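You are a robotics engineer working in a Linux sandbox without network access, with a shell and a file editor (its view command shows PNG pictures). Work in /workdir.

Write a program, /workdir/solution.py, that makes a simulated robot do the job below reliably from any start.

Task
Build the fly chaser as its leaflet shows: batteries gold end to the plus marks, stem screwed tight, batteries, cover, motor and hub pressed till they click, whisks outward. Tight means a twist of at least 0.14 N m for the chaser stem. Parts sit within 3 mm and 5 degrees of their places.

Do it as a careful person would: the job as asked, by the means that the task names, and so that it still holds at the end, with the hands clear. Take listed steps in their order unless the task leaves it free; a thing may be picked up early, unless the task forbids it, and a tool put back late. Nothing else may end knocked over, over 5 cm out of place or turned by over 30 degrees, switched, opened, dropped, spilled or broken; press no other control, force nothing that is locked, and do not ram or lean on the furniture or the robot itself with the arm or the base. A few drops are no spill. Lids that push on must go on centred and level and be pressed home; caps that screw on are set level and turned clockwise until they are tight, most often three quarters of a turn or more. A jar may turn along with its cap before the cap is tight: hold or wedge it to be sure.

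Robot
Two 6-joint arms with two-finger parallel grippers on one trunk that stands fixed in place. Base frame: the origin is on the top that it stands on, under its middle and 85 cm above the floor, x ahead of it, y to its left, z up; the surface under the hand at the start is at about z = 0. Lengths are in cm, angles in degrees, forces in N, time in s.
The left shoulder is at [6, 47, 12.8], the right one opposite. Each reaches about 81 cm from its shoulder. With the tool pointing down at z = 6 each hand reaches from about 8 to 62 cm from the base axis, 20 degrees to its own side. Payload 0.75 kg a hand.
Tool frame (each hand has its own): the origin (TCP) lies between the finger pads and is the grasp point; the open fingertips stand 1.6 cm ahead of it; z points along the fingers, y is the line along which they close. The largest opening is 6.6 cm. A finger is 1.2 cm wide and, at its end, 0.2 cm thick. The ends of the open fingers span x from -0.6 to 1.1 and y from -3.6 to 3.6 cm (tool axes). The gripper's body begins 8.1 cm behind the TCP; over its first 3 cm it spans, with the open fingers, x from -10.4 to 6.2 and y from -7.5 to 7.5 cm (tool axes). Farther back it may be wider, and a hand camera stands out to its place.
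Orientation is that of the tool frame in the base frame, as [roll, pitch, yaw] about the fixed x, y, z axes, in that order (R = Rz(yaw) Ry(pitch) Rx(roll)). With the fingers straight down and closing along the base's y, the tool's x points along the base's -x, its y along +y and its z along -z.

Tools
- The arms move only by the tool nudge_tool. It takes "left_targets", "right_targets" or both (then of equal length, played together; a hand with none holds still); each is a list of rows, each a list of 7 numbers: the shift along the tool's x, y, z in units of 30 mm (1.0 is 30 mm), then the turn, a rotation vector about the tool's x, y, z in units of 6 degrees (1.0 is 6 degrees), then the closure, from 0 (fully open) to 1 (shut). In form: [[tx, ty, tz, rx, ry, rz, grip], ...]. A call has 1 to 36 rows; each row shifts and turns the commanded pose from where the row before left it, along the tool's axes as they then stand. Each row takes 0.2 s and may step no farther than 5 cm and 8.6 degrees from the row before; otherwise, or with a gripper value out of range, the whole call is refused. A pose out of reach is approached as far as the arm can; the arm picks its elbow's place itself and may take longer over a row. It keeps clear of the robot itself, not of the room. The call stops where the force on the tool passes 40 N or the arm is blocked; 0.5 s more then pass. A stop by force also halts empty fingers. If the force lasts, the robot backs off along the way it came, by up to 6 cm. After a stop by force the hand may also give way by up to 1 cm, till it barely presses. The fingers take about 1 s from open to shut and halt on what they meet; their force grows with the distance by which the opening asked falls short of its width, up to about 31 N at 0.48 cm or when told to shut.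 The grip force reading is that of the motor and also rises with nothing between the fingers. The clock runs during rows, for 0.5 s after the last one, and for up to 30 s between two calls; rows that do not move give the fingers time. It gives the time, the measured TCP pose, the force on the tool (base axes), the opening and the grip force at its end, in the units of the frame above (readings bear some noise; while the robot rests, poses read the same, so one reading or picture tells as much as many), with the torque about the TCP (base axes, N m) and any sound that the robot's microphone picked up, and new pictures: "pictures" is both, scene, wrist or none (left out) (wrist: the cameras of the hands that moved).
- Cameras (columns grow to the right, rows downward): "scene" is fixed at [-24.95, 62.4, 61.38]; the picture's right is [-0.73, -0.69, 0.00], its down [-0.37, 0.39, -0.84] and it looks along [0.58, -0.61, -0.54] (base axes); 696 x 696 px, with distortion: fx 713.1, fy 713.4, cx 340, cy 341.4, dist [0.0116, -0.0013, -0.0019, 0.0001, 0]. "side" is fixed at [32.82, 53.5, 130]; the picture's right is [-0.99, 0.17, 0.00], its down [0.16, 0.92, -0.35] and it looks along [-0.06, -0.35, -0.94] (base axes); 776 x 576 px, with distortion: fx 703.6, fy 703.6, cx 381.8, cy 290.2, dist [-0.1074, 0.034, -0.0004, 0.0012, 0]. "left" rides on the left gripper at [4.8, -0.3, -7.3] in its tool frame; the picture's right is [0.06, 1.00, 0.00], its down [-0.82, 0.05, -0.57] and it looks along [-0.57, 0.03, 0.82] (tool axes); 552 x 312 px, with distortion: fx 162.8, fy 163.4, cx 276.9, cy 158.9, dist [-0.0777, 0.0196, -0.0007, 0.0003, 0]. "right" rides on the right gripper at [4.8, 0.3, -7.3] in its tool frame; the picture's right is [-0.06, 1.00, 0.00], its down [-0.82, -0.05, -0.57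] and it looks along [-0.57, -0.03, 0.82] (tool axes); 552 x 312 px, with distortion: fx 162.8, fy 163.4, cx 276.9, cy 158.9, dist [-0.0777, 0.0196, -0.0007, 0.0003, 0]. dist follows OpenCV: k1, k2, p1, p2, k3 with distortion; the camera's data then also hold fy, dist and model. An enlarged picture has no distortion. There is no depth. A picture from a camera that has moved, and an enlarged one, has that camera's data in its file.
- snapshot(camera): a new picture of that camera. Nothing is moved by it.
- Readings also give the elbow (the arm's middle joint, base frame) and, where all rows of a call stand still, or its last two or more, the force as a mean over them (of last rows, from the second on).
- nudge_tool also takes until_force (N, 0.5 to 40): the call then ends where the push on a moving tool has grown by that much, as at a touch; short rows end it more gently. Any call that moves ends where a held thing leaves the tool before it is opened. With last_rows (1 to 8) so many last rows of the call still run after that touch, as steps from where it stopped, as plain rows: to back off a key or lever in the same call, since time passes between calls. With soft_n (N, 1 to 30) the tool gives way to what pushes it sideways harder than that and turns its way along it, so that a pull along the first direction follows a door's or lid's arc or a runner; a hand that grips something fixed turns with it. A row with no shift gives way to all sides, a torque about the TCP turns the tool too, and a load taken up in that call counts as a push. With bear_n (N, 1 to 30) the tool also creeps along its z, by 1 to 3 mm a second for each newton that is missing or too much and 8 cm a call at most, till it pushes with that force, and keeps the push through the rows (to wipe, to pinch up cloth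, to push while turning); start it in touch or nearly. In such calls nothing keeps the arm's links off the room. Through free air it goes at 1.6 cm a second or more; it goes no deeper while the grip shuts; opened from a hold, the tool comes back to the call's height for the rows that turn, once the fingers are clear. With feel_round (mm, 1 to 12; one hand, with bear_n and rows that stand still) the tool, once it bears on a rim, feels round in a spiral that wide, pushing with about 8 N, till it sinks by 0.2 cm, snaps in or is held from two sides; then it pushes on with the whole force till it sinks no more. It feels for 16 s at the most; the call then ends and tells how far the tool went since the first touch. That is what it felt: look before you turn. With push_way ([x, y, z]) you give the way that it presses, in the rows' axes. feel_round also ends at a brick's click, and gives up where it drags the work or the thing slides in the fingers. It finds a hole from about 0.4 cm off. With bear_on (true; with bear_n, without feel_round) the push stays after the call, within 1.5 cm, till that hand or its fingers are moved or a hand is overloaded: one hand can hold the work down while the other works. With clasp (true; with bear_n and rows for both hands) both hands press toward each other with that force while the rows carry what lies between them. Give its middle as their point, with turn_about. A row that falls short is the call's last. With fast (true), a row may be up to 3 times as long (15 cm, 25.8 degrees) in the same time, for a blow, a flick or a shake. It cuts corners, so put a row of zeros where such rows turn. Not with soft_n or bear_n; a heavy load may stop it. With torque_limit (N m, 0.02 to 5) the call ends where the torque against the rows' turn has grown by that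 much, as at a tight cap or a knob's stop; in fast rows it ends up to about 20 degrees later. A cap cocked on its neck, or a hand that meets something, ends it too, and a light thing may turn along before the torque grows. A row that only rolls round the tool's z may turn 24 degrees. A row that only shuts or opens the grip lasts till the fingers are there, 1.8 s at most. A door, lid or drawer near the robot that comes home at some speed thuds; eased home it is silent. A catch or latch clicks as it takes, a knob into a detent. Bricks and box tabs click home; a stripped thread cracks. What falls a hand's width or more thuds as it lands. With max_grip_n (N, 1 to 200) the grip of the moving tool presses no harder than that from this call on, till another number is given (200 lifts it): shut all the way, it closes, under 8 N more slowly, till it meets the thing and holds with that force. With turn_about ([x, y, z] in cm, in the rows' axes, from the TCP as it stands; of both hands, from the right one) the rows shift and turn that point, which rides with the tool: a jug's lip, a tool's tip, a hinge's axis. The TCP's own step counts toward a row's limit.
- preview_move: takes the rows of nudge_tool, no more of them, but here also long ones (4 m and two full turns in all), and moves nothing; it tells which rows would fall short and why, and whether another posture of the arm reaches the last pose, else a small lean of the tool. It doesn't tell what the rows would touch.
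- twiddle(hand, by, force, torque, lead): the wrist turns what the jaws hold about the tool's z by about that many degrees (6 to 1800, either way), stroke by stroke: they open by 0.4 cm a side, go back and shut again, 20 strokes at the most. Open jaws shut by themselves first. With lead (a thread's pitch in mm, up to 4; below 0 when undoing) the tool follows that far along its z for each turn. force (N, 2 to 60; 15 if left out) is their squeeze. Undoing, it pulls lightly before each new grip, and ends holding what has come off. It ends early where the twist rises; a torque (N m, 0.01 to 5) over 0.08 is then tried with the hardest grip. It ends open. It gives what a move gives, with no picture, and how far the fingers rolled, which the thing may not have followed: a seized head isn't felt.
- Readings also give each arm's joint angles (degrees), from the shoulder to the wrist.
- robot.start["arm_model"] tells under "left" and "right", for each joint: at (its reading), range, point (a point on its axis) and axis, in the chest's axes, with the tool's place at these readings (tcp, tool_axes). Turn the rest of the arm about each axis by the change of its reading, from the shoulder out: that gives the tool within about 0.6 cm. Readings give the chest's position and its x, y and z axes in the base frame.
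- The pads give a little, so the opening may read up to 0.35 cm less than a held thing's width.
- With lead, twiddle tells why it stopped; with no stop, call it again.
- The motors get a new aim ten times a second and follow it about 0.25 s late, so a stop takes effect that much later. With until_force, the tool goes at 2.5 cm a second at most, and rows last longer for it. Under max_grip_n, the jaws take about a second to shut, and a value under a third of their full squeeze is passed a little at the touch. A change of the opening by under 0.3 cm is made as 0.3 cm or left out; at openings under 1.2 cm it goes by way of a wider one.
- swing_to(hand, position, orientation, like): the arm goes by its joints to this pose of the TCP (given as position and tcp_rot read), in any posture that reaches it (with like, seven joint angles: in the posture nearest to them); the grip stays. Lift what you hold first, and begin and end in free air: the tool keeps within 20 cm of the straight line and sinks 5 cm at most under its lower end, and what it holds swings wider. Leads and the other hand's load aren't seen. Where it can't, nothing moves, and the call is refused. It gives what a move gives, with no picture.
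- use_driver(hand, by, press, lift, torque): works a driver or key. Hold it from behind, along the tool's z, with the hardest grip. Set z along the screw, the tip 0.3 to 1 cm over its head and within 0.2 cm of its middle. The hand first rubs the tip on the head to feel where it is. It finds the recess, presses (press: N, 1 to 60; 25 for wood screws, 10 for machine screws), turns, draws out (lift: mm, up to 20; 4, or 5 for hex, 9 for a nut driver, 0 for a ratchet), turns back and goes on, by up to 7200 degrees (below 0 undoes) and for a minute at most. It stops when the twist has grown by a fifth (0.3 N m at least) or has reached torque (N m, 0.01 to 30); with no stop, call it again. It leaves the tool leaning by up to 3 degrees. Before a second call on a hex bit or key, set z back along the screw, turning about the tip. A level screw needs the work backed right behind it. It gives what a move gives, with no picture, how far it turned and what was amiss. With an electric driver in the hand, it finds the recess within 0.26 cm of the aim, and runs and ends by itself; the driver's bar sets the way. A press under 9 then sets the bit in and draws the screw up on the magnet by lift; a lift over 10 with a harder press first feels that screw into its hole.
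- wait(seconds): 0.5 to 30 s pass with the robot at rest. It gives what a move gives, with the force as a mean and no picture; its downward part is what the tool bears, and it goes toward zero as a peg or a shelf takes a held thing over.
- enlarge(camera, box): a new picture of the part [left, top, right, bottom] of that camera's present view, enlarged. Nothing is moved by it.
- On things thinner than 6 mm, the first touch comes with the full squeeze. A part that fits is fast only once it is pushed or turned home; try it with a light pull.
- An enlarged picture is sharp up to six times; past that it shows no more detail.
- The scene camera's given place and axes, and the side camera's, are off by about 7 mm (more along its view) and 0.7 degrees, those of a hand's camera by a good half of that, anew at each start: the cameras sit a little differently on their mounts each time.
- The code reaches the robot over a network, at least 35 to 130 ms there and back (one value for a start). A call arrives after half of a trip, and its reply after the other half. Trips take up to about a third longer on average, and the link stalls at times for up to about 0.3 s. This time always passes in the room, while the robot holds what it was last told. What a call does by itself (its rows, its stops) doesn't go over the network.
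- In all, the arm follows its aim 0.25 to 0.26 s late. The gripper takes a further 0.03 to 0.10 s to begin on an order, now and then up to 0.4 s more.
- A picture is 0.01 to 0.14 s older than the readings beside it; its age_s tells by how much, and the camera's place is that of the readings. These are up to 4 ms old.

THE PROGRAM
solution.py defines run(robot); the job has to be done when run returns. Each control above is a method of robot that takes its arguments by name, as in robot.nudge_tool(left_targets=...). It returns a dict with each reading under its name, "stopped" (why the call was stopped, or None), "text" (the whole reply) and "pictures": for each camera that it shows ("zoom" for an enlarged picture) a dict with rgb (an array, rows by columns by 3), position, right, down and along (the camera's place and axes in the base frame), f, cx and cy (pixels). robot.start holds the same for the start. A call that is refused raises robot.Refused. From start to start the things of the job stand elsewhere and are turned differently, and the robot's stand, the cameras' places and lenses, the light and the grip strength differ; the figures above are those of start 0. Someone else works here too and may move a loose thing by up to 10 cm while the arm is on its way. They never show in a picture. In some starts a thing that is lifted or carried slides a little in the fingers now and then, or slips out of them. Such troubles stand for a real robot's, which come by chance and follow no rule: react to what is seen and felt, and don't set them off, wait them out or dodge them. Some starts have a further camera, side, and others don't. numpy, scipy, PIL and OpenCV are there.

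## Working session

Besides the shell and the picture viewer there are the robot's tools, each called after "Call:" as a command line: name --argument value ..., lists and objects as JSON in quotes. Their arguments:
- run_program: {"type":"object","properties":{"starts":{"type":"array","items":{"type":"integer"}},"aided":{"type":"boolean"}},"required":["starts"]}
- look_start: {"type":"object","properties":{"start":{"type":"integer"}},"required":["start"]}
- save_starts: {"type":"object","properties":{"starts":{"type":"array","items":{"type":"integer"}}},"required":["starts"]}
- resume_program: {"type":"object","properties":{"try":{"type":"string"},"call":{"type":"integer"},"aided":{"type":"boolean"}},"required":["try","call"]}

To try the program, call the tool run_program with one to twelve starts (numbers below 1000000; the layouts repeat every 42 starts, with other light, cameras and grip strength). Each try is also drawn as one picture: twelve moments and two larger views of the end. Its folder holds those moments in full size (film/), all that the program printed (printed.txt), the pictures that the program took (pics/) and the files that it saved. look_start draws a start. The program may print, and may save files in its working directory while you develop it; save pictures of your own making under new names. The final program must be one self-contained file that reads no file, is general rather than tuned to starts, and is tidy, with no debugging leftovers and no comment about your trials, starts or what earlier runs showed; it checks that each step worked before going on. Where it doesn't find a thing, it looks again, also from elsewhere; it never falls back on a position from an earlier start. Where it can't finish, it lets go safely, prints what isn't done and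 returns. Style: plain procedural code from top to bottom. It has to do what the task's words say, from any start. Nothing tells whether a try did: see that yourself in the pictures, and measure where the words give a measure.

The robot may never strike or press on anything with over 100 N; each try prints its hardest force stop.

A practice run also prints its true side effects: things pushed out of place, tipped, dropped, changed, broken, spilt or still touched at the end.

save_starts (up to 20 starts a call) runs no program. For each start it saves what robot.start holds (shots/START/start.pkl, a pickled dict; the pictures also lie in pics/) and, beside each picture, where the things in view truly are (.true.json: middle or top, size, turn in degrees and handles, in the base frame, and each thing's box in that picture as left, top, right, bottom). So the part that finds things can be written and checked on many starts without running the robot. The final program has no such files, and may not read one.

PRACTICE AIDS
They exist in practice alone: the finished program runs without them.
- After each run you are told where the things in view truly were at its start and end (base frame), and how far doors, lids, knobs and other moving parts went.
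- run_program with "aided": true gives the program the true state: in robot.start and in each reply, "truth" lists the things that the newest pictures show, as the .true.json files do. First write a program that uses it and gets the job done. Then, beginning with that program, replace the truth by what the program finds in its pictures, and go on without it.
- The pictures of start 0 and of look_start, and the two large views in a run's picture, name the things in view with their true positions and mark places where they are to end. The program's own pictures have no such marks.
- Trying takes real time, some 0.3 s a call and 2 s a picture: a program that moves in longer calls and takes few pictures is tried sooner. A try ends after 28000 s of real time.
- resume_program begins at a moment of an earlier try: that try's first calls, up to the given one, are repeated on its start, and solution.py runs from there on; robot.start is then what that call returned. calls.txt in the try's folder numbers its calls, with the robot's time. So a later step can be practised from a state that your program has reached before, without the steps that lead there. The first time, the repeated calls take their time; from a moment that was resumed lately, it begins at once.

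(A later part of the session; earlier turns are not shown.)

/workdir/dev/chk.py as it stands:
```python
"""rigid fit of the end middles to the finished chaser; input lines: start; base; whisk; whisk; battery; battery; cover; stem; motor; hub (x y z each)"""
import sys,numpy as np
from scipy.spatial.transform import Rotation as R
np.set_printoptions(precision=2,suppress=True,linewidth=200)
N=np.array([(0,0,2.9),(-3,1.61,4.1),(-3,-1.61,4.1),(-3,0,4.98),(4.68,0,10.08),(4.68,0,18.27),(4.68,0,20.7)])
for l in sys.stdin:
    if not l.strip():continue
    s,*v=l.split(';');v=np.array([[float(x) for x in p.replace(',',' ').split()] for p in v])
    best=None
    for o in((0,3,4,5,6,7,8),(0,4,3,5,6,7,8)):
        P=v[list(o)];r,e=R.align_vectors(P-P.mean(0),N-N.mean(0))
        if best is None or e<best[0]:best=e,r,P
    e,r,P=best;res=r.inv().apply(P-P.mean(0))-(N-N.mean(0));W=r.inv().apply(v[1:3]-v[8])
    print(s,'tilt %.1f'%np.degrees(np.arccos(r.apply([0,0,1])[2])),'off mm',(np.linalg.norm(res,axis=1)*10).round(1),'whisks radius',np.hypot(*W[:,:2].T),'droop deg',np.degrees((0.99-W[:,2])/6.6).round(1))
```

```bash
cd /workdir && cmp solution.py dev/sol_096.py && cat >> dev/fin3.txt <<'EOF'
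931508; 33.2, -0.4, 2.9; 33.3, -4.4, 21.5; 33.0, 13.0, 21.3; 31.6, -3.4, 4.1; 34.8, -3.3, 4.1; 33.2, -3.4, 5.0; 33.2, 4.2, 10.1; 33.2, 4.3, 18.3; 33.2, 4.3, 20.7
762083; 20.9, 3.4, 2.7; 18.4, -1.6, 21.1; 30.5, 10.8, 21.7; 17.5, 4.1, 3.8; 18.4, 1.0, 3.8; 17.9, 2.5, 4.6; 24.9, 4.6, 10.1; 24.6, 4.6, 18.2; 24.4, 4.6, 20.7
630331; 25.2, 15.4, 2.9; 31.5, 11.6, 21.5; 23.8, 27.2, 21.3; 22.3, 13.7, 4.1; 25.0, 12.0, 4.1; 23.6, 12.9, 5.0; 27.7, 19.3, 10.1; 27.7, 19.3, 18.3; 27.6, 19.4, 20.7
289587; 28.9, 6.7, 2.9; 31.5, 14.8, 21.4; 35.3, -2.1, 21.4; 26.0, 8.5, 4.1; 25.8, 5.3, 4.1; 25.9, 6.9, 5.0; 33.5, 6.4, 10.1; 33.5, 6.3, 18.3; 33.5, 6.3, 20.7
840502; 22.4, 10.6, 2.8; 18.0, 7.1, 21.1; 34.5, 12.4, 21.7; 19.8, 12.8, 3.9; 19.1, 9.6, 3.9; 19.4, 11.2, 4.7; 26.7, 9.6, 10.1; 26.4, 9.7, 18.3; 26.3, 9.8, 20.7
867512; 26.0, 21.1, 2.9; 35.6, 12.5, 21.4; 25.0, 26.2, 21.5; 22.6, 20.7, 4.1; 23.8, 23.6, 4.1; 23.2, 22.2, 5.0; 30.3, 19.4, 10.1; 30.3, 19.4, 18.3; 30.3, 19.4, 20.7
EOF
python3 dev/chk.py < dev/fin3.txt; echo; cat runs/097*/printed.txt runs/098*/printed.txt | sort | uniq -c; grep -n -A32 "^def screw_tight" solution.py; grep -c twiddle runs/09[78]*/calls.txt
```

```text
555598 tilt 0.3 off mm [0.2 0.3 0.3 0.3 0.4 0.1 0.3] whisks radius [8.73 8.66] droop deg [2.2 2.8]
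378066 tilt 0.5 off mm [0.5 0.1 0.3 0.3 0.3 0.5 0.5] whisks radius [8.66 8.66] droop deg [2.9 1.3]
881102 tilt 0.5 off mm [0.2 0.4 0.4 0.4 0.5 0.4 0.6] whisks radius [8.63 8.73] droop deg [2.7 2.3]
856953 tilt 6.9 off mm [0.2 0.3 0.6 0.7 0.5 0.5 0.4] whisks radius [8.68 8.7 ] droop deg [4.5 1.4]
221413 tilt 0.0 off mm [0.1 0.3 0.1 0.4 0.1 0.2 0.1] whisks radius [8.72 8.68] droop deg [2.5 1.7]
126061 tilt 1.3 off mm [0.5 0.6 0.6 0.2 0.4 0.3 0.8] whisks radius [8.7 8.6] droop deg [2.6 1.6]
931508 tilt 0.1 off mm [0.2 0.1 0.8 0.2 0.9 0.2 0.2] whisks radius [8.7 8.7] droop deg [1.6 3.4]
762083 tilt 3.0 off mm [0.4 0.8 0.5 0.4 1.  0.9 0.4] whisks radius [8.61 8.73] droop deg [2.2 2.9]
630331 tilt 0.3 off mm [0.4 0.4 0.2 0.5 0.4 0.7 0.7] whisks radius [8.72 8.67] droop deg [1.9 3.1]
289587 tilt 0.5 off mm [0.2 0.1 0.2 0.3 0.4 0.2 0.2] whisks radius [8.74 8.59] droop deg [3. 2.]
840502 tilt 2.2 off mm [0.6 0.6 0.5 0.4 0.4 0.3 0.6] whisks radius [8.71 8.63] droop deg [2.8 2.3]
867512 tilt 0.2 off mm [0.2 0.8 0.2 0.3 0.3 0.1 0.2] whisks radius [8.7  8.62] droop deg [2.8 1.4]

      1 cover: the cover is not where it should be
      1 cover: the cover is not where it was seen
      2 cover: the cover slipped out of the fingers
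      1 hub: the hub is not where it should be
      1 stem: the stem slipped out of the fingers
      2 whisk: the whisk is not where it should be
2122:def screw_tight(stem):
2123-    """Turns the stem stroke by stroke till it stops, then twists on till the wrist's torque shows that it is tight.
2124-
2125-    A stem that has stopped before is first eased back.  If the base turns along, the hand also presses it down."""
2126-    hand, idle, stops = reach_top(stem, [grasps([JOINTS['stem']['top'] * Z], -Z, Y, 2.18, 1.2, seats=True, aside=0)]), [], 0
2127-    for stroke in range(-1 if stem.pop('tight', False) else 0, 14):
2128-        roll(hand, (100 if stroke < 0 else -110) - command_of(hand)[5] * SIGNS[hand][5])
2129-        idle += [roll(hand, 2), roll(hand, 2)]
2130-        grip(hand, 0)
2131-        if abs(opening(hand) - 2.1) > 0.3 or stops > 2:
2132-            break
2133-        if stops:
2134-            lean(hand, -12 * Z, 0 * Z)
2135-        roll(hand, -210 if stroke < 0 else 210, 6, **dict(torque_limit=0.1, may_stop=True) if stroke >= 0 else {})
2136-        stops += bool(state['reading']['stopped'])
2137-        for _ in range(12 if state['reading']['stopped'] else int(stroke >= 0)):
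2138-            twist = roll(hand, 1.5) - np.median(idle)
2139-            stem['tight'] = twist > 0.24
2140-            if stem['tight']:
2141-                break
2142-        grip(hand, 3.6)
2143-        if stem.get('tight'):
2144-            break
2145-    let_go(hand)
2146-
2147-
2148-# ---------------------------------------------------------------------------
2149-# The job
2150-# ---------------------------------------------------------------------------
2151-
2152-STEPS = [(name, seat) for name, joint in JOINTS.items() for seat in joint['seats']]
2153-PRESSES = dict(battery=2, cover=4, motor=4, hub=4)  # the parts that click, and within how many presses they should
2154-MOST_TROUBLES = 14
runs/097_start126061/calls.txt:0
runs/097_start221413/calls.txt:0
runs/097_start378066/calls.txt:0
runs/097_start555598/calls.txt:0
runs/097_start856953/calls.txt:0
runs/097_start881102/calls.txt:0
runs/098_start289587/calls.txt:0
runs/098_start630331/calls.txt:0
runs/098_start762083/calls.txt:0
runs/098_start840502/calls.txt:0
runs/098_start867512/calls.txt:0
runs/098_start931508/calls.txt:0
```

View /workdir/runs/098_start840502/film.png

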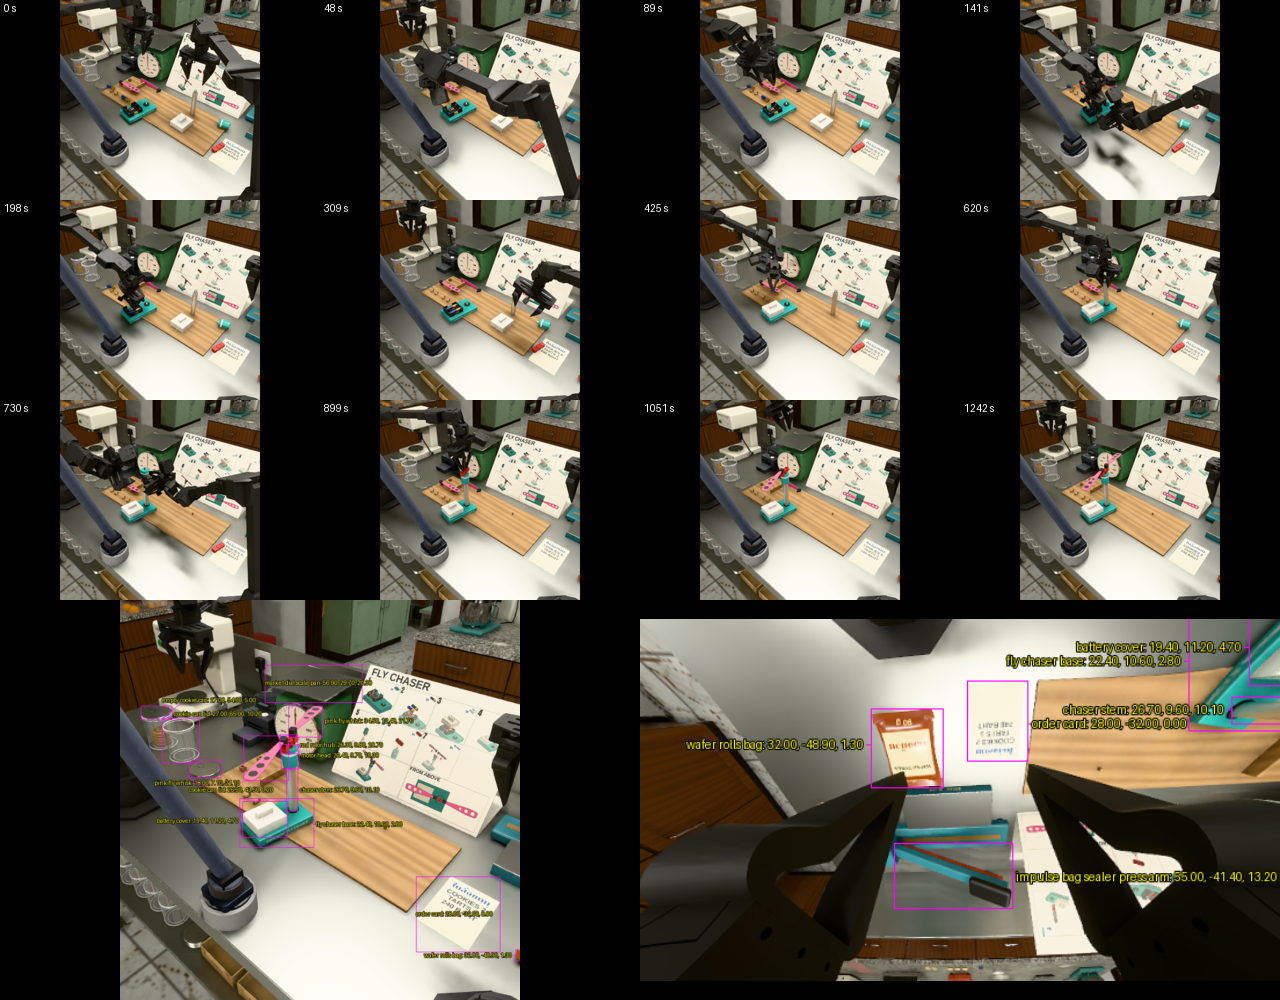

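```bash
cd /workdir && cmp solution.py dev/sol_096.py && echo "same as tested" && python3 -m py_compile solution.py && wc -l solution.py && grep -nE "open\(|pickle|truth|imwrite|\.save\(|np\.load" solution.py; ls -d runs/09[78]* ; grep -liE "Giving up|not heard" runs/09[78]*/printed.txt
```

```text
same as tested
2405 solution.py
runs/097_start126061
runs/097_start221413
runs/097_start378066
runs/097_start555598
runs/097_start856953
runs/097_start881102
runs/098_start289587
runs/098_start630331
runs/098_start762083
runs/098_start840502
runs/098_start867512
runs/098_start931508
```

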